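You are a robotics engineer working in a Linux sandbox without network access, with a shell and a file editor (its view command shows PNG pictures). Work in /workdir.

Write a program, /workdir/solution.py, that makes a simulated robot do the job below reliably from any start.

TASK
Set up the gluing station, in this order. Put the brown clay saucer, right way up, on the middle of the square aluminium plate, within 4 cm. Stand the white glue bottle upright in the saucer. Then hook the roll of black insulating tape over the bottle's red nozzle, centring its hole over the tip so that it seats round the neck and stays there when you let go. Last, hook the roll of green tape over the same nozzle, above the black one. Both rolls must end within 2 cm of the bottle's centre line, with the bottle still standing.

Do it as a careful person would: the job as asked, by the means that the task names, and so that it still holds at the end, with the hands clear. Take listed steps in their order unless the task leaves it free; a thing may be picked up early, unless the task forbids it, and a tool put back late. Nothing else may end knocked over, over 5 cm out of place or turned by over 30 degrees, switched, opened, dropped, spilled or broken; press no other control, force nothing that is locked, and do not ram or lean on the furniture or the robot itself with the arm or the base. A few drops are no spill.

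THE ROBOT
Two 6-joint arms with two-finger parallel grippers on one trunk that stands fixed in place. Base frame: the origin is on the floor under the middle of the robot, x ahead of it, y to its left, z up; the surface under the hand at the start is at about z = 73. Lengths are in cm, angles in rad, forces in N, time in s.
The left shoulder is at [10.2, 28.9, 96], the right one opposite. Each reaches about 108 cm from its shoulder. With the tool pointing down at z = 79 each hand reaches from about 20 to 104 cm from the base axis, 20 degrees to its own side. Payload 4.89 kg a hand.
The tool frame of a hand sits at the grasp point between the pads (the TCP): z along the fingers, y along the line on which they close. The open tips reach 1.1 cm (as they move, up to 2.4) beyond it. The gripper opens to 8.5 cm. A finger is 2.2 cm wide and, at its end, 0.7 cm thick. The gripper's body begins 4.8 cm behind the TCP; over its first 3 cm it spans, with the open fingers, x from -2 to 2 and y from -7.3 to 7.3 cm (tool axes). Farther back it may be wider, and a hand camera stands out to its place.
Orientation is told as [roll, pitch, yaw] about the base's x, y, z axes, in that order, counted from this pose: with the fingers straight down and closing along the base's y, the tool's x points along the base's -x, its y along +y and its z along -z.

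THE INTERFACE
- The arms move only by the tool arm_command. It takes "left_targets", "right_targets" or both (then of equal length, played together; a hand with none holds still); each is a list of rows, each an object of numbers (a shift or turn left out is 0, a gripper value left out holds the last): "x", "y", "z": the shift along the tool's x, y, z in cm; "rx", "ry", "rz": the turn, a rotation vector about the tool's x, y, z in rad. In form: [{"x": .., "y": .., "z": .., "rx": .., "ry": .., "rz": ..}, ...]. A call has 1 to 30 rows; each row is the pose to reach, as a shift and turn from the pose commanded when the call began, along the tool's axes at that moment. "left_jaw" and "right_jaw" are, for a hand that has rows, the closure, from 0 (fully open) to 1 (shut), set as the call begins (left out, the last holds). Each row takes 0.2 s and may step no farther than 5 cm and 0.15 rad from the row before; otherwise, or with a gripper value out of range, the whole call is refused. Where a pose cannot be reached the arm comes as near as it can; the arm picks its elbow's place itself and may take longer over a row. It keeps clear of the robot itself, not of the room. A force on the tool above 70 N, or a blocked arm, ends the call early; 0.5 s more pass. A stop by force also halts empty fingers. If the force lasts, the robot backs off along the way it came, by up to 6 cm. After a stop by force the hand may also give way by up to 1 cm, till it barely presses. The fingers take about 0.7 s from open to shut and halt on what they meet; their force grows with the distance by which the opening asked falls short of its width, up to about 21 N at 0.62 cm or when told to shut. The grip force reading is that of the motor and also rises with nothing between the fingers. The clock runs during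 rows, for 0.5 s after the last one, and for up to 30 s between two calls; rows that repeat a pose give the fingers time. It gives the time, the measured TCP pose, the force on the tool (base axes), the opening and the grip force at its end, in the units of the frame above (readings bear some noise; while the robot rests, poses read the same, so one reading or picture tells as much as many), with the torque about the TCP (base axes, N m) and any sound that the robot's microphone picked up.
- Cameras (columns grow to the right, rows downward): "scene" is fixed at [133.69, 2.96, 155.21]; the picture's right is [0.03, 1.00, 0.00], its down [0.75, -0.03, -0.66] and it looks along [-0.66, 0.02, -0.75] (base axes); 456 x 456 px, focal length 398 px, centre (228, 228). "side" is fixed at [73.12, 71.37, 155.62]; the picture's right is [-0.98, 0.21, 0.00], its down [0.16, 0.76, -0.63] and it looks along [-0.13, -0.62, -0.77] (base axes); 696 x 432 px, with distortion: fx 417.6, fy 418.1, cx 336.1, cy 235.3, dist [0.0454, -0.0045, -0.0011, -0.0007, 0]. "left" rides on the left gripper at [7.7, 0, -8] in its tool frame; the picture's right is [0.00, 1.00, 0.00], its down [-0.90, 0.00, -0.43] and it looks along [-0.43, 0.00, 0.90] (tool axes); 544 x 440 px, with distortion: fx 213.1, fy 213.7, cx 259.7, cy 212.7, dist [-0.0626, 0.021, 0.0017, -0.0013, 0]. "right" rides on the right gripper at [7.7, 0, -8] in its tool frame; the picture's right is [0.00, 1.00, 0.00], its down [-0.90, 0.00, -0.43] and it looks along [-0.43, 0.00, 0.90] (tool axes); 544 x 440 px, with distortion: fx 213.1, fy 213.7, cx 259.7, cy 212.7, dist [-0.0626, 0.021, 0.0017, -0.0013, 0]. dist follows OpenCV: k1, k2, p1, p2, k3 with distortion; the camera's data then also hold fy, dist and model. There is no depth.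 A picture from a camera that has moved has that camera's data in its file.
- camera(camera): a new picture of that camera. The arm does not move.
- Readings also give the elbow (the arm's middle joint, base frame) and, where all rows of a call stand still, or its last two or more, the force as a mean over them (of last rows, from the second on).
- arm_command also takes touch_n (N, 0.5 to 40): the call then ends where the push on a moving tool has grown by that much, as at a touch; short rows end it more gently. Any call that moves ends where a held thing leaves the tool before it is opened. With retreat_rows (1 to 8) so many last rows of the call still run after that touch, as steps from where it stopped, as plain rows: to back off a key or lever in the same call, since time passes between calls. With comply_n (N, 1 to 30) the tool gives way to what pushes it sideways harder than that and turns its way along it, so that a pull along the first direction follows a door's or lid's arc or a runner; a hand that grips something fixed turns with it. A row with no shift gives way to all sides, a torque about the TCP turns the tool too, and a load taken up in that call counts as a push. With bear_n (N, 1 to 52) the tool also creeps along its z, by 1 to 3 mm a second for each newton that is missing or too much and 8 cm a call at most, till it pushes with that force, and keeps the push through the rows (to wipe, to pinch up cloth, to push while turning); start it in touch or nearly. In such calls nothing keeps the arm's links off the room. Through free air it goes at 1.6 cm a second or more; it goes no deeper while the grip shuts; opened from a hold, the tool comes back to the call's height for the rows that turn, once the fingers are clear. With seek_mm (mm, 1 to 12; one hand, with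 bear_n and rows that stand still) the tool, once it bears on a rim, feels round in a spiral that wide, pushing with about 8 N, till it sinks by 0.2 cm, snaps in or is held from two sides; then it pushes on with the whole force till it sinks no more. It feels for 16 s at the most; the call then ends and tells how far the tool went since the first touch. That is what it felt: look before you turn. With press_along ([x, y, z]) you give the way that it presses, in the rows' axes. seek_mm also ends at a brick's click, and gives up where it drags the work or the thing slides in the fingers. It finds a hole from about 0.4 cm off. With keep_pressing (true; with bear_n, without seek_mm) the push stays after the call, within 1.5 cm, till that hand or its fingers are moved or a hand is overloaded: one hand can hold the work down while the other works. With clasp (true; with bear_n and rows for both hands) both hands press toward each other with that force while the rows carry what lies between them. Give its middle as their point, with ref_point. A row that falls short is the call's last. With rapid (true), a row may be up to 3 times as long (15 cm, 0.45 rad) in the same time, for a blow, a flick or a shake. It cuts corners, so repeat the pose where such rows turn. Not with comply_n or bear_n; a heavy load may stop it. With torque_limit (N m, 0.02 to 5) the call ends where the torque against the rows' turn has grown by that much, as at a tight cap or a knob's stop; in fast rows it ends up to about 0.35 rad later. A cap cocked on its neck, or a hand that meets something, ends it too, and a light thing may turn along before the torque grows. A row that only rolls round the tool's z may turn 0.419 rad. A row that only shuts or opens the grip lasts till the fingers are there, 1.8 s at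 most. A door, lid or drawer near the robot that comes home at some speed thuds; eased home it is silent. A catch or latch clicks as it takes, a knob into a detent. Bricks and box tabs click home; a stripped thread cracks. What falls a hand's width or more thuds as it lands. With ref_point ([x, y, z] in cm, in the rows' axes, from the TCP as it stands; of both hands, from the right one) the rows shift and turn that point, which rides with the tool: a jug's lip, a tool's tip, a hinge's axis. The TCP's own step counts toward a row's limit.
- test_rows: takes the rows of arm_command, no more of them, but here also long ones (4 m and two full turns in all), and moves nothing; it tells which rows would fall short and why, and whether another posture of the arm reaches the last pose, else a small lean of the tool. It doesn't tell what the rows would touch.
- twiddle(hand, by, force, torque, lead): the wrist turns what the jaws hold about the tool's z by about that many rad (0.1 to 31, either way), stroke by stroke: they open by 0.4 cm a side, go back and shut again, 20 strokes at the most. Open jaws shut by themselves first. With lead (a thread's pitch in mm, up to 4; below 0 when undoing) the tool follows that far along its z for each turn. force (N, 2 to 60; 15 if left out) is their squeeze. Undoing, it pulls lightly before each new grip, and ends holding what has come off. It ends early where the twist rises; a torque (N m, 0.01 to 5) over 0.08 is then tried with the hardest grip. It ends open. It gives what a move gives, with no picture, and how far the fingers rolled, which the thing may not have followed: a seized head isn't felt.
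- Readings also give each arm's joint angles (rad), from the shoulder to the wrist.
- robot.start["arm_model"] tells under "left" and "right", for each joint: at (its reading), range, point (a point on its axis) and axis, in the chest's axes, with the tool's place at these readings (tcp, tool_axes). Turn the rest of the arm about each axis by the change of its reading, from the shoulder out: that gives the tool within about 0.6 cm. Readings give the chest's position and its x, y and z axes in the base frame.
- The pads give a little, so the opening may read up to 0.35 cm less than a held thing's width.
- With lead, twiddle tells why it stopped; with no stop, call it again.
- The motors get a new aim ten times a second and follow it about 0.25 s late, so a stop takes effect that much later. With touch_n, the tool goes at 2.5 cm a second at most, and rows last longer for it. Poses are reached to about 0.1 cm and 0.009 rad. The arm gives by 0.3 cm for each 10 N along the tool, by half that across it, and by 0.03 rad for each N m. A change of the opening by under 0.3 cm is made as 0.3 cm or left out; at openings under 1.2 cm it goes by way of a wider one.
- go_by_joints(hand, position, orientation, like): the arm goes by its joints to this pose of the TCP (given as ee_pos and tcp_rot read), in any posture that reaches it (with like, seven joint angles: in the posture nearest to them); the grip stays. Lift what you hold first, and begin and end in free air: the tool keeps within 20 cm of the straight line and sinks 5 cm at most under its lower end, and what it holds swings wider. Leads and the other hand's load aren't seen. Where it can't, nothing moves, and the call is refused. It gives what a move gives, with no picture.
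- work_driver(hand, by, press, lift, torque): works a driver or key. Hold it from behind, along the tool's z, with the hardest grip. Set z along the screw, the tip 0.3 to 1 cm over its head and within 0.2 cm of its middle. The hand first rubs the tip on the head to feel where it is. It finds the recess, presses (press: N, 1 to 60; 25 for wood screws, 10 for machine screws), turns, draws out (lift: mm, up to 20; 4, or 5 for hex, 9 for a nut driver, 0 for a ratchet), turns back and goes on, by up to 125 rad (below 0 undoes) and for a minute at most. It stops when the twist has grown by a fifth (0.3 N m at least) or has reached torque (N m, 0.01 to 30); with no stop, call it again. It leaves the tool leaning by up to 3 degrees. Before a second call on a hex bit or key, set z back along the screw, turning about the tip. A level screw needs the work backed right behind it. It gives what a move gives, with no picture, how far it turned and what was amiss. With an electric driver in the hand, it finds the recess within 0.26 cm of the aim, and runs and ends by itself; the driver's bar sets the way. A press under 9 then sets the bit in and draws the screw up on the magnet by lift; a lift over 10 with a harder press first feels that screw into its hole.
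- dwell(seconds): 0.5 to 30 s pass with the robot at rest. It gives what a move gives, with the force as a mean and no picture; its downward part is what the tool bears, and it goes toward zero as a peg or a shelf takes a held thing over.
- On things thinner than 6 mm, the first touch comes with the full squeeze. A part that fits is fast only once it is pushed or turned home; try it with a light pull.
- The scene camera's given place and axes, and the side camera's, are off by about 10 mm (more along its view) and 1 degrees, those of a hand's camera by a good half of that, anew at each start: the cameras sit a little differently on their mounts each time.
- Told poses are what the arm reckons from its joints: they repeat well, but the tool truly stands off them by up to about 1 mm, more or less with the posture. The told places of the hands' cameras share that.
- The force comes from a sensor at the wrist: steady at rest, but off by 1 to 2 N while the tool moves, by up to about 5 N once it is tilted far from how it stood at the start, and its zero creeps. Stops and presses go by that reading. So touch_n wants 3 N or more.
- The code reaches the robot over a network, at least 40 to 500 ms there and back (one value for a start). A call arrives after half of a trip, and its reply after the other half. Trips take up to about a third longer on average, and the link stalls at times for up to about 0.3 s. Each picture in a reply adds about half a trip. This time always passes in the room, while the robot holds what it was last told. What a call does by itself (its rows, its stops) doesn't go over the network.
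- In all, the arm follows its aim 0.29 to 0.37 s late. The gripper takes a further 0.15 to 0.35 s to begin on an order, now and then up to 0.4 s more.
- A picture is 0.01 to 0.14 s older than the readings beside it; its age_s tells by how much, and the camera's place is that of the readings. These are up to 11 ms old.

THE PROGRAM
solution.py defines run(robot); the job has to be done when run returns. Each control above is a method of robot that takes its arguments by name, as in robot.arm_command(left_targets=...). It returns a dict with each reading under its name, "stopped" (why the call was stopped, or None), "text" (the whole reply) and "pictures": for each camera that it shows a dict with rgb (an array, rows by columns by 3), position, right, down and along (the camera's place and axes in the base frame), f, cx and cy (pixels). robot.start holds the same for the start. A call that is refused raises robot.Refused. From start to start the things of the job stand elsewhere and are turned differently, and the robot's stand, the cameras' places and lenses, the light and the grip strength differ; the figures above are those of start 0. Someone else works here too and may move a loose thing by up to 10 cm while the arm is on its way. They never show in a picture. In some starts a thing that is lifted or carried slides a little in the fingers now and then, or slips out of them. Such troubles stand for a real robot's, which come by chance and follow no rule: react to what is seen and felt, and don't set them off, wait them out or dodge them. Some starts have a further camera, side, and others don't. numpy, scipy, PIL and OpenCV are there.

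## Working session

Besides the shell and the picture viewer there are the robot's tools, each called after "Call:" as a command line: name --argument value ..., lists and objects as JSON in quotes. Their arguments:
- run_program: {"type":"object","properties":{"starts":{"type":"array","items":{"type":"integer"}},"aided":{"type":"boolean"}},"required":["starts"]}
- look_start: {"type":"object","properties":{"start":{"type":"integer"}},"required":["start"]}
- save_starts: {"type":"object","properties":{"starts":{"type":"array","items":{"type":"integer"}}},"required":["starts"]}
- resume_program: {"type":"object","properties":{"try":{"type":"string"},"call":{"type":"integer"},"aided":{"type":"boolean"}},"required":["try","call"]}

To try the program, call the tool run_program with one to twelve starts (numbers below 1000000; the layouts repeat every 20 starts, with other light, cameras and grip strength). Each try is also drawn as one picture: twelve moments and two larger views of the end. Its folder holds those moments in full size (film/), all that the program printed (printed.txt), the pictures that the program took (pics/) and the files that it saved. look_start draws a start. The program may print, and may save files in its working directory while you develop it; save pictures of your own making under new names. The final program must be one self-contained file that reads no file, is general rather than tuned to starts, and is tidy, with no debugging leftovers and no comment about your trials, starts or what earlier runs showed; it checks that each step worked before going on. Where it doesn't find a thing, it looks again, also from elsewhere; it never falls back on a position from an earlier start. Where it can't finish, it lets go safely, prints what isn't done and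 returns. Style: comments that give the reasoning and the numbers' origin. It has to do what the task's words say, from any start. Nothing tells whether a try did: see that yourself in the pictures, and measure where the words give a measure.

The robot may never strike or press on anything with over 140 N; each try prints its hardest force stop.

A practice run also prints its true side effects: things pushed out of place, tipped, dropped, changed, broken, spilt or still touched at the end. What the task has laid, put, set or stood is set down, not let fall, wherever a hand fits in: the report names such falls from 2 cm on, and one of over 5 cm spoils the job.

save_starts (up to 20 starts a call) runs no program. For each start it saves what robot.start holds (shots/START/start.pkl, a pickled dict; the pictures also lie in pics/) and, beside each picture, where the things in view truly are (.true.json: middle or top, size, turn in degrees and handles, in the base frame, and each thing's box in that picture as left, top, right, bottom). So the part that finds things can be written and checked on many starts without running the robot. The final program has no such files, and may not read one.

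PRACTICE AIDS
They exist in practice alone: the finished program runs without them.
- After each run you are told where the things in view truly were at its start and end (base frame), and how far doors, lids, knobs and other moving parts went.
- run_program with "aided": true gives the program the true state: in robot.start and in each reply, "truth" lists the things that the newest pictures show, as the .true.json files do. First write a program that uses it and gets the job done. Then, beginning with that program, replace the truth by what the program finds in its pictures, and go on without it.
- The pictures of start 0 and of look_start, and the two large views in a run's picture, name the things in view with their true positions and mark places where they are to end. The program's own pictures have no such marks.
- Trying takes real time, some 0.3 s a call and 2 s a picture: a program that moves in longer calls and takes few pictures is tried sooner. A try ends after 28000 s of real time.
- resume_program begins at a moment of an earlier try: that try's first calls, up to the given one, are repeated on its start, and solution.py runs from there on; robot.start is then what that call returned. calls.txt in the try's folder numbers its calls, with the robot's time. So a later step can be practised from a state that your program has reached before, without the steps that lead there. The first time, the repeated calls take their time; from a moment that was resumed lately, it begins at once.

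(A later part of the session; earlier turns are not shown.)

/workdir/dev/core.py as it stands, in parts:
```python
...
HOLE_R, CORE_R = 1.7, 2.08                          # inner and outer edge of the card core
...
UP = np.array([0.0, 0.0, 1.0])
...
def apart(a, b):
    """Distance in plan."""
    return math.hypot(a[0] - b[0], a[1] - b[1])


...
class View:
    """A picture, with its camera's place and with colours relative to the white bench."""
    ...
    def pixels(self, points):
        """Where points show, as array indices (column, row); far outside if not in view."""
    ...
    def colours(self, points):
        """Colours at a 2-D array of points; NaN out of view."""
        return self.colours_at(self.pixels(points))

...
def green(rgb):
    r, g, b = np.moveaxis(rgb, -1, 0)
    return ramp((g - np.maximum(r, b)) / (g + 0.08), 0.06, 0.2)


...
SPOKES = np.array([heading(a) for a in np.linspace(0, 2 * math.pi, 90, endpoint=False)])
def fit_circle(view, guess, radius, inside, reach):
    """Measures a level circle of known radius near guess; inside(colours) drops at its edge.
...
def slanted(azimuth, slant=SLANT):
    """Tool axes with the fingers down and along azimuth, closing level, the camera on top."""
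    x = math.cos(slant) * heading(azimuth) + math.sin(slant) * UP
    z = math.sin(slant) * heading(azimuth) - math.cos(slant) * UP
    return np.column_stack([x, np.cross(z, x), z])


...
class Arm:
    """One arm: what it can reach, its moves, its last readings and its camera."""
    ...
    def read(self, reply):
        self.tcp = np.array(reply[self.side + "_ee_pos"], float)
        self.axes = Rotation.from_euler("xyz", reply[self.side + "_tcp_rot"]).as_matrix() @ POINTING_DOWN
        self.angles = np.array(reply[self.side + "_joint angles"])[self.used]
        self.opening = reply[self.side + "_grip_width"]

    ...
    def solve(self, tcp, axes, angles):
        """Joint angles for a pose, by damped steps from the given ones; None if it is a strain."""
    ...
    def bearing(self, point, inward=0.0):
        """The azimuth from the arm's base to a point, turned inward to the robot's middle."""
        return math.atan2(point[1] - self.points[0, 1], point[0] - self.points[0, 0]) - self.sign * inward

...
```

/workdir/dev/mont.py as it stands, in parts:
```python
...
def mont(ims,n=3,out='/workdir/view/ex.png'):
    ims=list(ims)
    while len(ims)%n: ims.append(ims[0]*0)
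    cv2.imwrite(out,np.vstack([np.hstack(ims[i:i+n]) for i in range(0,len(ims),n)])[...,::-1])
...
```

```bash
cd /workdir/dev; cat tail.py summ.py t_meas.py t_meas2.py; ls ../runs | tail -30; ls ../runs/009_start46 ../runs/009_start46/pics | head -60
```

```text
# ================= development wrapper =================
import sys, pickle, traceback, time as _time
import random
LOG = []
DROPS = {}
#DROPS
class Spy:
    def __init__(s, robot):
        s._r = robot; s.start = robot.start; s.Refused = robot.Refused; s.n = 0; s.truth = robot.start.get('truth'); s.t = 0; s.last = {}
    def _things(s):
        o = []
        for t in s.truth or []:
            if t['name'] in ('clay saucer', 'glue bottle', 'insulating tape'):
                key = t['name'][:3]; v = tuple(t['centre']) + (t['tilt'],)
                old = s.last.setdefault(key, [])
                if not any(np.abs(np.subtract(v, w)).max() < 0.15 for w in old[-4:]):
                    o.append(f"{key}{tuple(t['centre'])}t{t['tilt']}"); old.append(v)
        return ' '.join(o)
    def _drop(s, kw):
        """Test only: lets the load go part way through a move, to exercise the recovery."""
        f = sys._getframe(2); names = []
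        while f:
            names.append(f.f_code.co_name)
            if f.f_code.co_name == 'carry': thing = f.f_locals['thing']
            f = f.f_back
        if 'carry' not in names: return None
        phase = names[names.index('carry') + 1]
        key = (thing.name[:3], 'way' if phase not in ('hook', 'put_bottle', 'put_saucer', 'lower') else phase)
        if key not in DROPS: return None
        lo, hi = DROPS.pop(key)
        side = 'left' if 'left_targets' in kw else 'right'; rows = kw[side + '_targets']; jaw = kw[side + '_jaw']
        k = int(round(random.uniform(lo, hi) * len(rows)))
        V = np.array([[r[c] for c in ('x', 'y', 'z', 'rx', 'ry', 'rz')] for r in rows]); k = min(k, len(V) - 1)
        base = np.zeros(6)
        if k: s._r.arm_command(**{side + '_targets': rows[:k], side + '_jaw': jaw}); s.n += 1; base = V[k - 1]
        B = turn_by(base[3:])
        rest = [dict(zip(('x', 'y', 'z', 'rx', 'ry', 'rz'), np.r_[(v[:3] - base[:3]) @ B, turn_between(B, turn_by(v[3:]))].tolist())) for v in V[k:k + 4]]
        s._r.arm_command(**{side + '_targets': rest, side + '_jaw': max(0, jaw - 0.27)}); s.n += 1
        rep = s._r.arm_command(**{side + '_targets': [{}] * 2}); rep['stopped'] = 'the held thing left the tool (forced)'
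        t = [t for t in rep.get('truth', []) if 'centre' in t and t['name'] in ('clay saucer', 'glue bottle', 'insulating tape')]
        print('FORCED', key, k, '/', len(V), rep[side + '_ee_pos'])
        return rep
    def __getattr__(s, name):
        def call(**kw):
            rep = s._drop(kw) if name == 'arm_command' else None
            if rep is None: rep = getattr(s._r, name)(**kw)
            s.n += 1
            s.truth = rep.get('truth', s.truth); s.t = rep.get('time', s.t)
            who = '<'.join(f.name for f in traceback.extract_stack()[-2:-6:-1] if f.name not in ('move', 'picture', 'look', 'run', '_run', 'put_in_place', '<listcomp>', 'carry'))
            if name == 'arm_command':
                side = 'left' if 'left_targets' in kw else 'right'
                print(f"#{s.n} t{s.t:.1f} {side[0]} {who} n{len(kw[side+'_targets'])} {rep[side+'_ee_pos']} w{rep[side+'_grip_width']} Fz{rep[side+'_force'][2]} {(rep['stopped'] or '')[:32]} {s._things()}")
            elif name == 'camera':
                LOG.append(dict(n=s.n, cam=kw['camera'], who=who, pic=rep['pictures'][kw['camera']], truth=rep.get('truth')))
                print(f"#{s.n} pic {kw['camera']} {who} {s._things()}")
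            else:
                print(f"#{s.n} t{s.t:.1f} {name} {s._things()}")
            return rep
        return call
_run = run
_init = Station.__init__
def _spy_init(self, robot):
    global ST
    _init(self, robot); ST = self
Station.__init__ = _spy_init
_watch = Station.watch
def _spy_watch(self, arm, thing):
    v = _watch(self, arm, thing); print('    watch', thing.name, None if v is None else thing.foot.round(2)); return v
Station.watch = _spy_watch
_choose = Station.choose_grasp
def _spy_choose(self, thing, view):
    r = _choose(self, thing, view); print('    choose', r[0].side, np.degrees(r[1:]).round(), 'bearing', round(math.degrees(r[0].bearing(thing.foot)))); return r
Station.choose_grasp = _spy_choose
def run(robot):
    out = sys.stdout; sys.stdout = open('out.txt', 'w', buffering=1)
    try:
        _run(Spy(robot))
    except Exception:
        traceback.print_exc(file=sys.stdout); print(traceback.format_exc()[-400:], file=out)
    finally:
        state = {k: getattr(ST, k, None) for k in ('plate', 'plate_yaw', 'clutter')}
        state['mounts'] = {a.side: a.mount for a in ST.arms}
        print('state', state['plate'], state['plate_yaw'], state['mounts'])
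        pickle.dump(dict(log=LOG, start={k: v for k, v in robot.start.items()}, **state), open('log.pkl', 'wb'))
        sys.stdout.close(); sys.stdout = out
        print(''.join(l for l in open('out.txt') if l[0] not in '# s'), end='')
import sys,glob,re
for d in sorted(sum((glob.glob(f'/workdir/runs/{a}*') for a in sys.argv[1:]),[])):
    L=open(d+'/out.txt').read().split('\n'); print(d.split('/')[-1])
    for i,l in enumerate(L):
        if l.startswith('FORCED'):
            st=[]
            for m in L[i+1:i+7]: st+=re.findall(r'(?:cla|glu|ins)\([^)]*\)t\d+',m)
            print('  ',l[7:],'->',st[-1:] if st else '')
        elif l and l[0] not in '# s' and 'slipped' not in l: print('      ',l[:150])
import sys,glob,pickle
exec(open('/workdir/dev/core.py').read())
np.set_printoptions(precision=2,suppress=True,linewidth=200)
TH={'clay saucer':Saucer('s'),'glue bottle':Bottle('b')}; RB=Roll('k',black,.25); RG=Roll('g',green,.12)
for d in sorted(sum((glob.glob(f'/workdir/runs/{a}*') for a in sys.argv[1:]),[])):
    D=pickle.load(open(d+'/log.pkl','rb')); E={}
    for l in D['log']:
        if l['cam'] not in D['mounts'] or not l['truth']: continue
        v=View(l['pic'],D['mounts'][l['cam']])
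        for t in l['truth']:
            if t.get('tilt',9)>2 or t['name'] not in('clay saucer','glue bottle','insulating tape'): continue
            c=np.array(t['centre'],float); c[2]=t['foot_top_z'][0]
            if apart(c,v.place)>3 or v.place[2]<c[2]: continue
            for th in ([TH[t['name']]] if t['name'] in TH else [RB,RG]):
                D_=v.place[2]-c[2]-th.mark_height
                if th.name=='s' and D_<25: continue
                f=th.measure(v,c+[.3,-.3,0])
                if f is not None: E.setdefault((th.name,'far' if D_>28 else 'mid' if D_>17 else 'near'),[]).append(f-c)
    print(d[-11:],' '.join(f"{k[0]}{k[1][0]}:{np.median(e,0)[2]:+.2f}/{np.hypot(*np.array(e).T[:2]).max():.2f}" for k,e in sorted(E.items())))
import sys,glob,pickle
exec(open('/workdir/dev/core.py').read())
np.set_printoptions(precision=2,suppress=True,linewidth=200)
F={'r-g':lambda c:c[...,0]-c[...,1],'-g':lambda c:-c[...,1],'r-b':lambda c:c[...,0]-c[...,2],'-g2':lambda c:-c[...,1]**2}
for d in sorted(sum((glob.glob(f'/workdir/runs/{a}*') for a in sys.argv[1:]),[])):
    D=pickle.load(open(d+'/log.pkl','rb')); E={}
    for l in D['log']:
        if l['cam'] not in D['mounts'] or not l['truth']: continue
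        v=View(l['pic'],D['mounts'][l['cam']])
        for t in l['truth']:
            if t.get('tilt',9)>2 or t['name'] not in('clay saucer','glue bottle'): continue
            c=np.array(t['centre'],float); b=t['name'][0]=='g'; c[2]=t['foot_top_z'][0]+(CAP_TOP if b else SAUCER_H)
            D_=v.place[2]-c[2]
            if apart(c,v.place)>3 or D_<5 or (not b and D_<25): continue
            for n,f in F.items():
                if n!='r-g' and ('hook' in l['who'] or n=='r-b'): continue
                m,sh=fit_circle(v,c+[.3,-.3,0],CAP_R if b else SAUCER_R,f,1 if b else 1.5)
                E.setdefault((t['name'][0]+('h' if 'hook' in l['who'] else 'f' if D_>28 else 'm' if D_>17 else 'n'),n),[]).append(np.r_[m-c,sh])
    print(d[-8:],' '.join(f"{k[0]}{k[1]}:{np.median(e,0)[2]:+.2f}/{np.array(e)[:,3].min():.1f}" for k,e in sorted(E.items())))
005_start8
006_start13
007_start10
007_start14
007_start16
007_start18
007_start2
007_start3
007_start5
007_start8
008_start20
008_start21
008_start22
008_start24
008_start25
008_start26
008_start27
008_start28
008_start29
008_start30
008_start31
008_start32
009_start40
009_start41
009_start43
009_start44
009_start46
009_start47
009_start49
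009_start55
../runs/009_start46:
calls.txt
film
film.png
log.pkl
out.txt
pics
printed.txt
solution.py

../runs/009_start46/pics:
000_left.json
000_left.png
000_right.json
000_right.png
000_scene.json
000_scene.png
000_side.json
000_side.png
004_left.json
004_left.png
006_left.json
006_left.png
012_right.json
012_right.png
014_right.json
014_right.png
017_scene.json
017_scene.png
018_side.json
018_side.png
021_right.json
021_right.png
025_left.json
025_left.png
027_left.json
027_left.png
029_left.json
029_left.png
032_left.json
032_left.png
036_left.json
036_left.png
038_left.json
038_left.png
041_left.json
041_left.png
043_left.json
043_left.png
045_left.json
045_left.png
048_left.json
048_left.png
060_left.json
060_left.png
063_left.json
063_left.png
065_left.json
065_left.png
068_left.json
```

View /workdir/runs/009_start46/film.png

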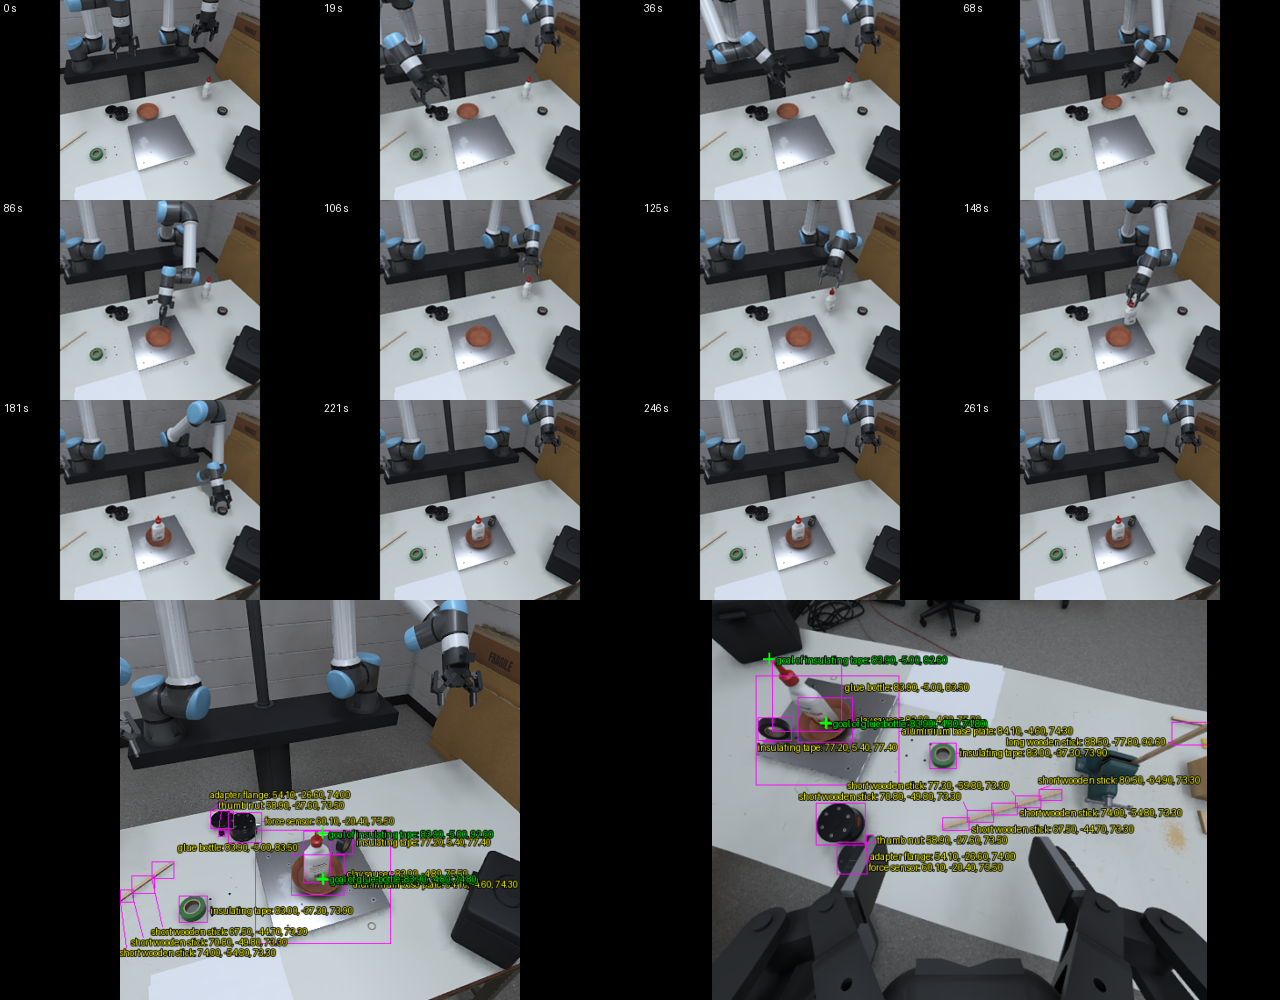

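```bash
cd /workdir; python3 dev/summ.py 009; cat runs/008_start20/out.txt | cut -c1-170 | head -150; cat dev/mont.py
```

```text
009_start40
   ('sau', 'way') 11 / 13 [82.18, 3.82, 80.13] -> ['cla(88.6, 0.6, 75.5)t0']
   ('glu', 'way') 4 / 18 [69.92, 25.09, 90.87] -> ['glu(66.6, 30.9, 81.7)t0']
   ('bla', 'hook') 7 / 9 [88.19, 1.11, 96.61] -> ['ins(84.9, 4.2, 77.4)t140']
       The black roll: it has been moved.
       The black roll: it has been moved.
       The black roll: it has been moved.
       Not done: the black roll: it is not to be found
009_start41
       The saucer: it has been moved.
   ('sau', 'way') 4 / 14 [78.02, 9.16, 80.2] -> ['cla(76.1, 4.6, 75.0)t8']
       The saucer: it has been moved.
       The saucer: it has been moved.
       The saucer: it has been moved.
       The saucer: it has been moved.
       The saucer: it has been moved.
       The saucer: it has been moved.
       The saucer: it has been moved.
       The saucer: it has been moved.
       Not done: the saucer: every try failed
009_start43
   ('sau', 'way') 7 / 14 [82.21, 3.33, 80.02] -> ['cla(82.1, 8.7, 75.5)t0']
   ('glu', 'way') 7 / 14 [84.12, 17.47, 90.92] -> ['glu(85.3, 24.1, 81.7)t0']
   ('bla', 'way') 3 / 14 [80.78, 29.08, 78.28] -> ['ins(78.9, 38.5, 73.9)t0']
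   ('gre', 'hook') 7 / 9 [93.31, 4.21, 96.51] -> ['ins(93.9, 4.8, 89.7)t2']
009_start44
   ('sau', 'way') 9 / 12 [87.67, 8.34, 80.12] -> ['cla(93.6, 5.6, 75.5)t0']
   ('glu', 'way') 3 / 12 [87.64, 20.53, 90.9] -> ['glu(91.1, 24.3, 81.8)t0']
   ('bla', 'hook') 3 / 9 [90.28, 8.32, 96.4] -> ['ins(84.4, 14.2, 75.2)t0']
       The black roll: it has been moved.
   ('gre', 'hook') 3 / 9 [90.62, 1.8, 96.57] -> ['ins(85.8, -3.9, 75.2)t0']
009_start46
       The saucer: it has been moved.
   ('sau', 'way') 12 / 14 [77.75, -0.98, 79.98] -> ['cla(83.9, -4.8, 75.5)t0']
   ('glu', 'way') 10 / 22 [69.74, 16.85, 90.9] -> ['glu(67.7, 21.3, 81.7)t0']
   ('bla', 'hook') 4 / 9 [83.51, -4.76, 96.5] -> ['ins(77.2, 5.4, 77.4)t90']
       Not done: the black roll: it is not to be found
009_start47
       The saucer: it has been moved.
   ('sau', 'way') 7 / 18 [72.53, 10.44, 80.12] -> ['cla(73.5, 10.9, 75.2)t11']
       The saucer: it has been moved.
       The saucer: it has been moved.
       The saucer: it has been moved.
       The saucer: it has been moved.
       The saucer: it has been moved.
       The saucer: it has been moved.
       The saucer: it has been moved.
       The saucer: it has been moved.
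       Not done: the saucer: every try failed
009_start49
   ('sau', 'way') 6 / 14 [75.47, 5.68, 80.02] -> ['cla(74.9, 5.3, 75.5)t14']
       The saucer: it has been moved.
       The saucer: it has been moved.
       The saucer: it has been moved.
       The saucer: it has been moved.
       The saucer: it has been moved.
       The saucer: it has been moved.
       The saucer: it has been moved.
       The saucer: it has been moved.
       The saucer: it has been moved.
       Not done: the saucer: every try failed
009_start55
   ('sau', 'way') 3 / 14 [74.45, 7.22, 80.03] -> ['cla(78.4, 9.7, 75.2)t11']
       The saucer: it has been moved.
       The saucer: it has been moved.
       The saucer: it has been moved.
       The saucer: it has been moved.
       The saucer: it has been moved.
       The saucer: it has been moved.
       The saucer: it has been moved.
       The saucer: it has been moved.
       The saucer: it has been moved.
       Not done: the saucer: every try failed
#1 t2.8 l survey n10 [66.76, 43.58, 106.36] w8.5 Fz0.3  cla(78.8, 23.0, 74.2)t0 glu(63.3, 36.1, 81.7)t0 ins(62.2, 46.0, 73.9)t0 ins(75.3, -30.5, 73.9)t0
#2 t6.2 l stand_at<survey n13 [79.88, 22.01, 103.97] w8.5 Fz-0.1  
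#3 pic left survey 
#4 t9.2 l stand_at<survey n8 [68.01, 37.99, 103.98] w8.5 Fz-0.2  
#5 pic left survey 
#6 t11.7 l stand_at<survey n6 [60.02, 45.97, 105.99] w8.5 Fz0.2  
#7 t14.6 r survey n10 [55.9, -3.86, 106.07] w8.5 Fz0.3  
#8 t18.0 r stand_at<survey n13 [80.06, -21.9, 103.96] w8.5 Fz-1.0  
#9 pic right survey 
#10 t21.0 r stand_at<survey n8 [67.9, -37.97, 104.08] w8.5 Fz-1.4  
#11 pic right survey 
#12 t23.6 r stand_at<survey n6 [60.05, -45.99, 105.94] w8.5 Fz-1.7  
#13 pic scene fixed_views<survey 
#14 pic side fixed_views<survey 
#15 t33.2 l travel<find n11 [78.69, 22.89, 98.17] w8.5 Fz0.1  
#16 pic left watch<_spy_watch 
    watch saucer [78.85 22.97 73.  ]
    choose left [ -5. -27.] bearing -15
#17 t37.6 l travel<pick n15 [68.86, 23.8, 86.03] w2.38 Fz0.5  
#18 pic left watch<_spy_watch 
#19 t39.2 dwell 
#20 pic left watch<_spy_watch 
    watch saucer [78.51 22.72 73.  ]
#21 t41.5 l pick n5 [68.78, 23.77, 80.06] w2.38 Fz0.4  
#22 pic left watch<_spy_watch 
#23 t43.0 dwell 
#24 pic left watch<_spy_watch 
    watch saucer [78.49 22.72 73.  ]
#25 t46.2 l pick n8 [71.43, 23.63, 76.3] w2.38 Fz0.6  
#26 t48.7 l set_opening<pick n5 [71.44, 23.63, 76.33] w0.47 Fz1.3  
#27 t52.3 l  n14 [82.59, 3.62, 80.07] w0.47 Fz-1.3  cla(89.2, 0.4, 78.1)t1
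#28 t53.4 l put_saucer n1 [82.48, 3.63, 79.66] w0.47 Fz-1.1  cla(89.1, 0.4, 77.6)t0
#29 t57.1 l lower<put_saucer n18 [82.52, 3.6, 77.6] w0.47 Fz0.9 stopped in row 15 (left hand): t cla(89.1, 0.4, 75.6)t1
#30 t59.4 l set_opening<let_go n5 [82.52, 3.6, 77.6] w2.26 Fz0.5  cla(89.1, 0.4, 75.5)t0
#31 t61.0 l let_go n4 [80.15, 4.69, 81.31] w2.26 Fz-0.2  
#32 t65.2 l travel<find n17 [89.31, 0.34, 98.27] w8.5 Fz0.1  
#33 pic left watch<_spy_watch 
    watch saucer [89.27  0.35 74.3 ]
#34 t69.2 l travel<find n14 [63.27, 36.22, 98.26] w8.5 Fz0.1  
#35 pic left watch<_spy_watch 
    watch glue bottle [63.36 36.06 73.  ]
    choose left [-26. -47.] bearing -6
#36 t71.5 l travel<pick n5 [62.44, 36.5, 98.49] w8.5 Fz0.2  
#37 pic left watch<_spy_watch 
    watch glue bottle [63.38 36.08 73.  ]
#38 t73.7 l pick n5 [62.53, 36.49, 92.43] w8.5 Fz0.4  
#39 pic left watch<_spy_watch 
    watch glue bottle [63.37 36.09 73.  ]
#40 t76.9 l pick n8 [62.53, 36.52, 87.99] w8.5 Fz0.8  
#41 pic left watch<_spy_watch 
    watch glue bottle [63.35 36.06 73.  ]
#42 t80.1 l set_opening<pick n5 [62.53, 36.51, 87.99] w2.92 Fz0.8  
#43 t84.9 l  n20 [80.16, 9.94, 90.82] w2.92 Fz-2.4  glu(80.8, 9.3, 84.6)t1
#44 pic left put_bottle 
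#45 t88.7 l put_bottle n13 [88.64, 1.21, 91.3] w2.92 Fz-1.9  glu(89.3, 0.5, 85.1)t0
#46 t92.0 l lower<put_bottle n15 [88.69, 1.21, 89.77] w2.92 Fz-1.8 stopped in row 13 (left hand): t glu(89.3, 0.5, 83.6)t0
#47 t94.2 l set_opening<let_go n5 [88.69, 1.21, 89.77] w4.49 Fz0.2  
#48 t96.7 l set_opening<let_go n5 [88.69, 1.21, 89.77] w8.46 Fz0.4  
#49 t98.3 l let_go n4 [88.68, 1.21, 94.3] w8.46 Fz-0.7  
#50 t100.1 l travel<find n5 [89.36, 0.46, 98.26] w8.46 Fz-0.1  
#51 pic left watch<_spy_watch 
    watch glue bottle [89.43  0.52 74.8 ]
#52 t104.5 l travel<find n16 [61.88, 45.94, 98.34] w8.46 Fz0.0  
#53 pic left watch<_spy_watch 
    watch black roll [62.3  45.93 73.  ]
    choose left [-16. -46.] bearing 4
#54 t107.2 l travel<pick n7 [61.81, 46.07, 85.93] w8.46 Fz0.2  
#55 pic left watch<_spy_watch 
    watch black roll [62.29 45.96 73.  ]
#56 t109.5 l pick n5 [61.83, 46.04, 79.94] w8.46 Fz0.8  
#57 pic left watch<_spy_watch 
    watch black roll [62.26 45.94 73.  ]
#58 t112.7 l pick n8 [61.69, 46.13, 75.43] w8.46 Fz0.4  
#59 pic left watch<_spy_watch 
    watch black roll [62.26 45.97 73.  ]
#60 t115.9 l set_opening<pick n5 [61.68, 46.13, 75.45] w6.2 Fz1.0  
#61 t120.1 l  n16 [80.7, 9.73, 78.44] w6.2 Fz0.0  ins(81.0, 9.3, 77.0)t0
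#62 pic left hook 
#63 t123.1 l hook n9 [88.83, 0.98, 96.56] w6.2 Fz0.5  ins(89.2, 0.6, 95.1)t0
#64 pic left hook 
    hook [ 0.06 -0.04  0.01] [-0.01 -0.05 -0.76] [ 0.16 -0.09  0.  ]
#65 t125.2 l hook n5 [89.06, 0.92, 93.27] w6.2 Fz0.5  ins(89.4, 0.5, 91.8)t0
#66 pic left hook 
    hook [ 0.05 -0.04  0.03] [-0.   -0.05 -0.69] [-0.06 -0.04  0.  ]
#67 t126.6 l hook n1 [89.06, 0.92, 93.27] w6.2 Fz0.6  
#68 t132.8 l lower<hook n30 [89.0, 0.88, 89.33] w6.2 Fz1.8 stopped in row 27 (left hand): t ins(89.4, 0.5, 87.8)t0 ins(75.3, -30.5, 73.9)t0
#69 t135.0 l set_opening<let_go n5 [89.0, 0.88, 89.33] w7.49 Fz1.2  ins(89.4, 0.5, 87.8)t2
#70 t137.2 l set_opening<let_go n5 [89.0, 0.88, 89.33] w8.46 Fz1.0  
#71 t138.9 l let_go n4 [88.99, 0.88, 93.8] w8.46 Fz0.0  
#72 t140.7 l travel<find n5 [89.37, 0.46, 98.29] w8.46 Fz0.2  
#73 pic left watch<_spy_watch 
    watch black roll [89.5   0.43 86.85]
#74 t145.1 l stand_at<park<travel n16 [59.92, 45.97, 106.03] w8.46 Fz0.0  
#75 t148.0 r travel<find n10 [75.1, -30.25, 98.28] w8.5 Fz-1.5  
#76 pic right watch<_spy_watch 
    watch green roll [ 75.35 -30.46  73.  ]
    choose right [19. 47.] bearing 9
#77 t150.9 r travel<pick n8 [74.88, -30.64, 85.96] w8.5 Fz-1.1  
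#78 pic right watch<_spy_watch 
    watch green roll [ 75.28 -30.42  73.  ]
#79 t153.5 r pick n5 [74.8, -30.55, 79.89] w8.5 Fz-0.6  
#80 pic right watch<_spy_watch 
    watch green roll [ 75.26 -30.41  73.  ]
#81 t156.7 r pick n8 [74.72, -30.57, 75.5] w8.5 Fz-1.0  
#82 pic right watch<_spy_watch 
    watch green roll [ 75.27 -30.42  73.  ]
#83 t159.5 r set_opening<pick n5 [74.78, -30.56, 75.5] w6.12 Fz1.7  ins(75.3, -30.3, 73.9)t0
#84 t162.7 r  n12 [80.87, -8.89, 83.23] w6.12 Fz-1.2  ins(81.2, -8.5, 81.7)t0
#85 pic right hook 
#86 t165.4 r hook n7 [89.13, -0.02, 96.53] w6.12 Fz-1.0  ins(89.5, 0.4, 94.9)t1
#87 pic right hook 
    hook [-0.02  0.18 -0.1 ] [-0.1   0.09  0.22] [-0.13  0.08  0.  ]
#88 t167.6 r hook n5 [89.0, 0.09, 93.42] w6.12 Fz-0.8  ins(89.4, 0.5, 91.9)t1
#89 pic right hook ins(89.4, 0.5, 87.8)t2
    hook [ 0.01  0.16 -0.06] [-0.1   0.13  0.15] [-0.02  0.02  0.  ]
#90 t171.9 r lower<hook n19 [89.03, 0.1, 91.28] w6.12 Fz1.0 stopped in row 16 (right hand):  ins(89.4, 0.5, 87.8)t1 ins(89.4, 0.6, 89.7)t1
#91 t174.2 r set_opening<let_go n5 [89.03, 0.07, 91.27] w7.49 Fz-0.7  
#92 t176.4 r set_opening<let_go n5 [89.03, 0.07, 91.27] w8.46 Fz-0.9  
#93 t178.0 r let_go n4 [89.01, 0.05, 95.77] w8.46 Fz-1.6  
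#94 t179.9 r travel<find n5 [89.35, 0.49, 98.22] w8.46 Fz-0.7  
#95 pic right watch<_spy_watch 
    watch green roll [89.4   0.59 88.75]
#96 t184.3 r stand_at<park n16 [59.83, -45.81, 106.01] w8.46 Fz-1.5  
state [89.1357105   0.23309204 74.3       ] 0.0 {'left': array([ 2.98193939e-01, -6.04845020e-01, -2.99370824e-01,  7.67753525e-03,
        8.52114699e-04, -5.61921945e-04]), 'right': array([ 1.04791983e-01,  5.51545619e-02, -9.47880612e-01,  3.08892195e-03,
       -8.47011930e-04,  1.86502782e-03])}
import pickle,cv2,numpy as np,sys,glob
def mont(ims,n=3,out='/workdir/view/ex.png'):
    ims=list(ims)
    while len(ims)%n: ims.append(ims[0]*0)
    cv2.imwrite(out,np.vstack([np.hstack(ims[i:i+n]) for i in range(0,len(ims),n)])[...,::-1])
if __name__=='__main__':
    L=pickle.load(open(glob.glob(f'/workdir/runs/{sys.argv[1]}*/log.pkl')[0],'rb'))
    ims=[]
    for l in L:
        if len(sys.argv)>2 and l['tag'] not in sys.argv[2:]: continue
        im=l['pic']['rgb'].copy(); cv2.putText(im,l['tag'],(5,20),0,0.6,(255,255,0),2); ims.append(im)
    mont(ims)
```

```bash
cd /workdir; python3 - <<'E'
import pickle,glob,json
exec(open('dev/core.py').read())
np.set_printoptions(precision=2,suppress=True,linewidth=200)
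D=pickle.load(open('runs/009_start46/log.pkl','rb'))
s=D['start']
for side in ('left','right'):
    m=s['arm_model'][side]; print(side,m['at'],m['range'])
for t in D['log'][-1]['truth']:
    if t['name'] in('clay saucer','glue bottle','insulating tape'): print(t)
class R: start=s
for side in ('left','right'):
    a=Arm(R,side)
    ang=a.angles
    for az in (-50,-100): ang=a.solve(a.tcp,slanted(a.sign*math.radians(az),0),ang)
    tcp=np.array([80,a.sign*10,98.]); 
    ang0=a.solve(tcp,slanted(a.bearing(tcp,.35)),ang)
    for sl in (0,20,44,58):
      for rng in (range(20,150,20),range(0,-100,-20)):
        ang=ang0
        for inw in rng:
            r=a.solve(tcp,slanted(a.bearing(tcp,math.radians(inw)),math.radians(sl)),ang)
            if side=='left':print(side,sl,inw,r)
            if r is not None: ang=r
E
```

```text
left [-0.01414, 0.04695, 0.0, 1.53676, 1.58389, 1.57045, -0.01379] [[-2.96706, 2.96706], [-1.65806, 1.95477], [0.0, 0.0], [0.03491, 2.86234], [-1.15192, 4.76475], [-2.96706, 2.96706], [-3.05433, 3.05433]]
right [0.29897, 0.13806, 0.0, 1.52629, 1.66522, 1.56975, 0.29985] [[-2.96706, 2.96706], [-1.65806, 1.95477], [0.0, 0.0], [0.03491, 2.86234], [-1.15192, 4.76475], [-2.96706, 2.96706], [-3.05433, 3.05433]]
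{'name': 'clay saucer', 'centre': [83.9, -4.8, 75.5], 'size': [14.0, 13.6, 2.5], 'yaw': 51.0, 'tilt': 0, 'foot_top_z': [74.3, 76.8]}
{'name': 'glue bottle', 'centre': [83.9, -5.0, 83.5], 'size': [6.6, 4.2, 17.5], 'yaw': -89.0, 'tilt': 0, 'foot_top_z': [74.8, 92.3]}
{'name': 'insulating tape', 'centre': [77.2, 5.4, 77.4], 'size': [6.2, 6.2, 1.9], 'yaw': 127.0, 'tilt': 90, 'foot_top_z': [73.2, 81.6]}
{'name': 'insulating tape', 'centre': [83.0, -37.3, 73.9], 'size': [6.2, 6.2, 1.9], 'yaw': 31.0, 'tilt': 0, 'foot_top_z': [73.0, 74.9]}
left 0 20 [0.24 0.8  0.86 1.66 1.57 2.63]
left 0 40 [0.24 0.8  0.86 1.66 1.57 2.28]
left 0 60 [0.24 0.8  0.86 1.66 1.57 1.93]
left 0 80 [0.24 0.8  0.86 1.66 1.57 1.58]
left 0 100 [0.24 0.8  0.86 1.66 1.57 1.23]
left 0 120 [0.24 0.8  0.86 1.66 1.57 0.88]
left 0 140 [0.24 0.8  0.86 1.66 1.57 0.53]
left 0 0 None
left 0 -20 None
left 0 -40 None
left 0 -60 None
left 0 -80 None
left 20 20 [0.18 0.63 1.27 2.19 1.38 2.6 ]
left 20 40 [0.16 0.65 1.2  2.06 1.29 2.22]
left 20 60 [0.14 0.7  1.09 1.88 1.23 1.84]
left 20 80 [0.14 0.77 0.94 1.67 1.22 1.47]
left 20 100 [0.15 0.86 0.74 1.45 1.26 1.11]
left 20 120 [0.17 0.98 0.5  1.24 1.32 0.77]
left 20 140 [0.19 1.15 0.15 0.99 1.41 0.46]
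left 20 0 [0.22 0.62 1.29 2.26 1.51 2.97]
left 20 -20 None
left 20 -40 None
left 20 -60 None
left 20 -80 None
left 44 20 [0.11 0.58 1.59 2.83 1.14 2.64]
left 44 40 [0.05 0.61 1.49 2.54 0.92 2.24]
left 44 60 [0.03 0.67 1.3  2.11 0.81 1.77]
left 44 80 [0.03 0.79 1.   1.6  0.82 1.29]
left 44 100 [0.05 1.01 0.54 1.09 0.93 0.89]
left 44 120 None
left 44 140 None
left 44 0 None
left 44 -20 None
left 44 -40 None
left 44 -60 None
left 44 -80 None
left 58 20 [0.08 0.64 1.68 3.22 1.01 2.74]
left 58 40 [0.   0.66 1.58 2.87 0.71 2.33]
left 58 60 [-0.02  0.7   1.39  2.23  0.56  1.74]
left 58 80 [-0.02  0.83  1.    1.46  0.61  1.12]
left 58 100 [0.02 1.16 0.3  0.75 0.77 0.7 ]
left 58 120 None
left 58 140 None
left 58 0 None
left 58 -20 None
left 58 -40 None
left 58 -60 None
left 58 -80 None
```

```bash
cd /workdir/dev; mkdir -p old; cp p*.py tail.py old/
cat > t_roll.py <<'E'
import sys,glob,pickle
exec(open('/workdir/dev/core.py').read())
np.set_printoptions(precision=2,suppress=True,linewidth=200)
def tan(c): return np.minimum(c[...,0],c[...,1])-c[...,2]
V={'A':lambda c:c[...,0],'C':lambda c:np.minimum(c[...,0],0.7)+2*tan(c),'D':lambda c:np.minimum(c[...,0],0.8)+1*tan(c),'E':lambda c:np.minimum(c[...,0],0.9)+1.5*tan(c)}
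E={}
for d in sorted(sum((glob.glob(f'/workdir/runs/{a}*') for a in sys.argv[1:]),[])):
    D=pickle.load(open(d+'/log.pkl','rb'))
    if not isinstance(D,dict): continue
    for l in D['log']:
        if l['cam'] not in D['mounts'] or not l['truth']: continue
        v=View(l['pic'],D['mounts'][l['cam']])
        T=[t for t in l['truth'] if t['name']=='insulating tape']
        for t in T:
            if t.get('tilt',9)>3: continue
            c=np.array(t['centre'],float); c[2]+=0.95
            if any(apart(u['centre'],c)<4 and u['centre'][2]>c[2] for u in T): continue
            if apart(c,v.place)>3 or v.place[2]<c[2]: continue
            D_=v.place[2]-c[2]
            col='g' if np.nan_to_num(green(v.colours(c+SPOKES[None]*2.6))).mean()>.3 else 'k'
            rough,_=fit_circle(v,c+[.4,-.4,0],CORE_R,tan,1.0)
            for n,f in V.items():
                m,sh=fit_circle(v,rough,CORE_R,f,0.3)
                where='plate' if abs(c[2]-76.2)<.2 and D_>13 else 'neck' if c[2]>85 and D_>13 else 'bench' if D_>13 else 'hand'
                E.setdefault((n,col,where,'far' if D_>28 else 'mid' if D_>16 else 'near'),[]).append(np.r_[m-c,sh,D_])
for k,e in sorted(E.items()):
    e=np.array(e); print(k,len(e),'dz',np.percentile(e[:,2],(0,10,50,90,100)),'xy',np.hypot(e[:,0],e[:,1]).max().round(2),'share',e[:,3].min().round(2),'D',e[:,4].mean().round())
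E
python3 t_roll.py 007 008 009
```

```text
('A', 'g', 'bench', 'far') 21 dz [0.12 0.25 0.57 1.25 1.26] xy 0.35 share 1.0 D 35.0
('A', 'g', 'bench', 'mid') 35 dz [-0.28 -0.14 -0.02  0.15  0.38] xy 0.24 share 1.0 D 20.0
('A', 'g', 'bench', 'near') 3 dz [-0.25 -0.2  -0.02  0.08  0.11] xy 0.14 share 1.0 D 15.0
('A', 'g', 'hand', 'near') 71 dz [-0.34 -0.07  0.01  0.11  0.16] xy 0.22 share 1.0 D 12.0
('A', 'g', 'neck', 'mid') 18 dz [-0.32 -0.15 -0.08  0.06  0.13] xy 0.19 share 1.0 D 19.0
('A', 'g', 'plate', 'far') 1 dz [-7.98 -7.98 -7.98 -7.98 -7.98] xy 0.07 share 1.0 D 34.0
('A', 'g', 'plate', 'mid') 1 dz [-0.15 -0.15 -0.15 -0.15 -0.15] xy 0.12 share 1.0 D 17.0
('A', 'g', 'plate', 'near') 1 dz [-0.08 -0.08 -0.08 -0.08 -0.08] xy 0.14 share 1.0 D 15.0
('A', 'k', 'bench', 'far') 28 dz [0.03 0.15 0.47 0.87 0.92] xy 0.27 share 1.0 D 35.0
('A', 'k', 'bench', 'mid') 32 dz [-0.18 -0.11  0.01  0.18  0.22] xy 0.19 share 1.0 D 20.0
('A', 'k', 'bench', 'near') 13 dz [-0.05 -0.01  0.07  0.18  0.2 ] xy 0.13 share 1.0 D 15.0
('A', 'k', 'hand', 'near') 74 dz [-0.09 -0.04  0.06  0.14  0.16] xy 0.23 share 1.0 D 12.0
('A', 'k', 'neck', 'mid') 18 dz [-0.2  -0.15 -0.05  0.09  0.14] xy 0.16 share 1.0 D 21.0
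('A', 'k', 'neck', 'near') 2 dz [0.17 0.18 0.18 0.18 0.19] xy 0.09 share 1.0 D 13.0
('A', 'k', 'plate', 'far') 4 dz [-6.99 -6.97 -6.24 -2.59 -1.31] xy 0.38 share 0.89 D 33.0
('A', 'k', 'plate', 'mid') 1 dz [0.12 0.12 0.12 0.12 0.12] xy 0.11 share 1.0 D 16.0
('A', 'k', 'plate', 'near') 2 dz [0.11 0.11 0.11 0.11 0.11] xy 0.11 share 1.0 D 16.0
('C', 'g', 'bench', 'far') 21 dz [0.53 0.7  1.03 1.61 1.92] xy 0.35 share 1.0 D 35.0
('C', 'g', 'bench', 'mid') 35 dz [-0.07  0.07  0.24  0.5   0.63] xy 0.25 share 1.0 D 20.0
('C', 'g', 'bench', 'near') 3 dz [-0.12 -0.07  0.14  0.26  0.3 ] xy 0.15 share 1.0 D 15.0
('C', 'g', 'hand', 'near') 71 dz [-0.19  0.02  0.11  0.22  0.32] xy 0.22 share 1.0 D 12.0
('C', 'g', 'neck', 'mid') 18 dz [0.02 0.11 0.23 0.39 0.43] xy 0.19 share 1.0 D 19.0
('C', 'g', 'plate', 'far') 1 dz [0.63 0.63 0.63 0.63 0.63] xy 0.03 share 1.0 D 34.0
('C', 'g', 'plate', 'mid') 1 dz [0.04 0.04 0.04 0.04 0.04] xy 0.12 share 1.0 D 17.0
('C', 'g', 'plate', 'near') 1 dz [0.05 0.05 0.05 0.05 0.05] xy 0.14 share 1.0 D 15.0
('C', 'k', 'bench', 'far') 28 dz [0.17 0.35 0.66 1.07 1.09] xy 0.27 share 1.0 D 35.0
('C', 'k', 'bench', 'mid') 32 dz [-0.02  0.03  0.16  0.32  0.4 ] xy 0.18 share 1.0 D 20.0
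('C', 'k', 'bench', 'near') 13 dz [0.01 0.05 0.18 0.23 0.28] xy 0.13 share 1.0 D 15.0
('C', 'k', 'hand', 'near') 74 dz [-0.05 -0.02  0.1   0.17  0.2 ] xy 0.24 share 1.0 D 12.0
('C', 'k', 'neck', 'mid') 18 dz [-0.12 -0.07  0.04  0.14  0.22] xy 0.16 share 1.0 D 21.0
('C', 'k', 'neck', 'near') 2 dz [0.24 0.24 0.25 0.25 0.25] xy 0.1 share 1.0 D 13.0
('C', 'k', 'plate', 'far') 4 dz [0.85 0.86 0.99 1.34 1.44] xy 0.17 share 1.0 D 33.0
('C', 'k', 'plate', 'mid') 1 dz [0.23 0.23 0.23 0.23 0.23] xy 0.11 share 1.0 D 16.0
('C', 'k', 'plate', 'near') 2 dz [0.23 0.23 0.24 0.24 0.24] xy 0.1 share 1.0 D 16.0
('D', 'g', 'bench', 'far') 21 dz [0.33 0.49 0.82 1.48 1.51] xy 0.35 share 1.0 D 35.0
('D', 'g', 'bench', 'mid') 35 dz [-0.15 -0.01  0.11  0.35  0.55] xy 0.24 share 1.0 D 20.0
('D', 'g', 'bench', 'near') 3 dz [-0.18 -0.13  0.07  0.19  0.22] xy 0.15 share 1.0 D 15.0
('D', 'g', 'hand', 'near') 71 dz [-0.26 -0.02  0.07  0.17  0.24] xy 0.22 share 1.0 D 12.0
('D', 'g', 'neck', 'mid') 18 dz [-0.15 -0.02  0.08  0.23  0.28] xy 0.19 share 1.0 D 19.0
('D', 'g', 'plate', 'far') 1 dz [0.14 0.14 0.14 0.14 0.14] xy 0.03 share 1.0 D 34.0
('D', 'g', 'plate', 'mid') 1 dz [-0.06 -0.06 -0.06 -0.06 -0.06] xy 0.12 share 1.0 D 17.0
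('D', 'g', 'plate', 'near') 1 dz [-0.01 -0.01 -0.01 -0.01 -0.01] xy 0.15 share 1.0 D 15.0
('D', 'k', 'bench', 'far') 28 dz [0.09 0.21 0.55 0.96 1.02] xy 0.27 share 1.0 D 35.0
('D', 'k', 'bench', 'mid') 32 dz [-0.15 -0.08  0.03  0.2   0.25] xy 0.19 share 1.0 D 20.0
('D', 'k', 'bench', 'near') 13 dz [-0.04 -0.01  0.09  0.18  0.21] xy 0.13 share 1.0 D 15.0
('D', 'k', 'hand', 'near') 74 dz [-0.08 -0.04  0.07  0.14  0.17] xy 0.24 share 1.0 D 12.0
('D', 'k', 'neck', 'mid') 18 dz [-0.18 -0.13 -0.03  0.12  0.16] xy 0.16 share 1.0 D 21.0
('D', 'k', 'neck', 'near') 2 dz [0.2 0.2 0.2 0.2 0.2] xy 0.1 share 1.0 D 13.0
('D', 'k', 'plate', 'far') 4 dz [0.2  0.2  0.25 0.58 0.71] xy 0.14 share 1.0 D 33.0
('D', 'k', 'plate', 'mid') 1 dz [0.13 0.13 0.13 0.13 0.13] xy 0.11 share 1.0 D 16.0
('D', 'k', 'plate', 'near') 2 dz [0.13 0.13 0.14 0.14 0.14] xy 0.11 share 1.0 D 16.0
('E', 'g', 'bench', 'far') 21 dz [0.4  0.56 0.91 1.55 1.58] xy 0.35 share 1.0 D 35.0
('E', 'g', 'bench', 'mid') 35 dz [-0.11  0.03  0.16  0.41  0.59] xy 0.25 share 1.0 D 20.0
('E', 'g', 'bench', 'near') 3 dz [-0.15 -0.11  0.09  0.23  0.26] xy 0.15 share 1.0 D 15.0
('E', 'g', 'hand', 'near') 71 dz [-0.24 -0.01  0.08  0.18  0.23] xy 0.22 share 1.0 D 12.0
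('E', 'g', 'neck', 'mid') 18 dz [-0.12 -0.02  0.09  0.25  0.31] xy 0.19 share 1.0 D 19.0
('E', 'g', 'plate', 'far') 1 dz [0.11 0.11 0.11 0.11 0.11] xy 0.03 share 1.0 D 34.0
('E', 'g', 'plate', 'mid') 1 dz [-0.04 -0.04 -0.04 -0.04 -0.04] xy 0.12 share 1.0 D 17.0
('E', 'g', 'plate', 'near') 1 dz [0.01 0.01 0.01 0.01 0.01] xy 0.15 share 1.0 D 15.0
('E', 'k', 'bench', 'far') 28 dz [0.12 0.25 0.58 1.   1.06] xy 0.27 share 1.0 D 35.0
('E', 'k', 'bench', 'mid') 32 dz [-0.15 -0.08  0.05  0.21  0.26] xy 0.19 share 1.0 D 20.0
('E', 'k', 'bench', 'near') 13 dz [-0.04 -0.01  0.08  0.18  0.21] xy 0.13 share 1.0 D 15.0
('E', 'k', 'hand', 'near') 74 dz [-0.09 -0.04  0.07  0.14  0.16] xy 0.23 share 1.0 D 12.0
('E', 'k', 'neck', 'mid') 18 dz [-0.17 -0.12 -0.01  0.13  0.17] xy 0.16 share 1.0 D 21.0
('E', 'k', 'neck', 'near') 2 dz [0.19 0.19 0.19 0.19 0.19] xy 0.09 share 1.0 D 13.0
('E', 'k', 'plate', 'far') 4 dz [-0.16 -0.14 -0.12  0.21  0.35] xy 0.17 share 1.0 D 33.0
('E', 'k', 'plate', 'mid') 1 dz [0.14 0.14 0.14 0.14 0.14] xy 0.11 share 1.0 D 16.0
('E', 'k', 'plate', 'near') 2 dz [0.12 0.12 0.13 0.13 0.13] xy 0.11 share 1.0 D 16.0
```

```bash
cd /workdir/dev; cat > t_prof.py <<'E'
import sys,glob,pickle
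exec(open('/workdir/dev/core.py').read())
from mont import mont
ims=[]
for d in sorted(glob.glob('/workdir/runs/008*'))[:12]:
    D=pickle.load(open(d+'/log.pkl','rb')); best=None
    for l in D['log']:
        if l['cam'] not in D['mounts'] or not l['truth']: continue
        v=View(l['pic'],D['mounts'][l['cam']])
        for t in l['truth']:
            if t['name']!='glue bottle' or t['tilt']>1 or 'survey' not in l['who']: continue
            c=np.array(t['centre'],float); c[2]=t['foot_top_z'][0]
            s=c+UP*14-v.place; dist=np.linalg.norm(s); el=-s[2]/dist
            px=v.pixels(c+UP*14)
            if el<.8 and 20<px[0]<520 and 20<px[1]<300 and (best is None or dist<best[0]): best=(dist,v,c,s)
    if best:
        dist,v,c,s=best; side=np.cross(s,UP); side/=np.linalg.norm(side)
        H,U=np.mgrid[19:9:-0.025,-4:4:0.025]
        im=(np.nan_to_num(v.colours(c+H[...,None]*UP+U[...,None]*side))*200).clip(0,255).astype(np.uint8).copy()
        for h in range(10,19): cv2.line(im,(0,int((19-h)*40)),(12,int((19-h)*40)),(0,0,255)); cv2.putText(im,str(h),(14,int((19-h)*40)+4),0,.4,(0,0,255))
        for r,h in ((1.5,12.9),(1.5,14.5),(.75,14.5),(.3,17.5)):
            for sg in (1,-1): cv2.circle(im,(int((4+sg*r)*40),int((19-h)*40)),2,(0,255,0),-1)
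        ims.append(im)
mont(ims[:8],4)
E
python3 t_prof.py
```

```text
(no output)
```

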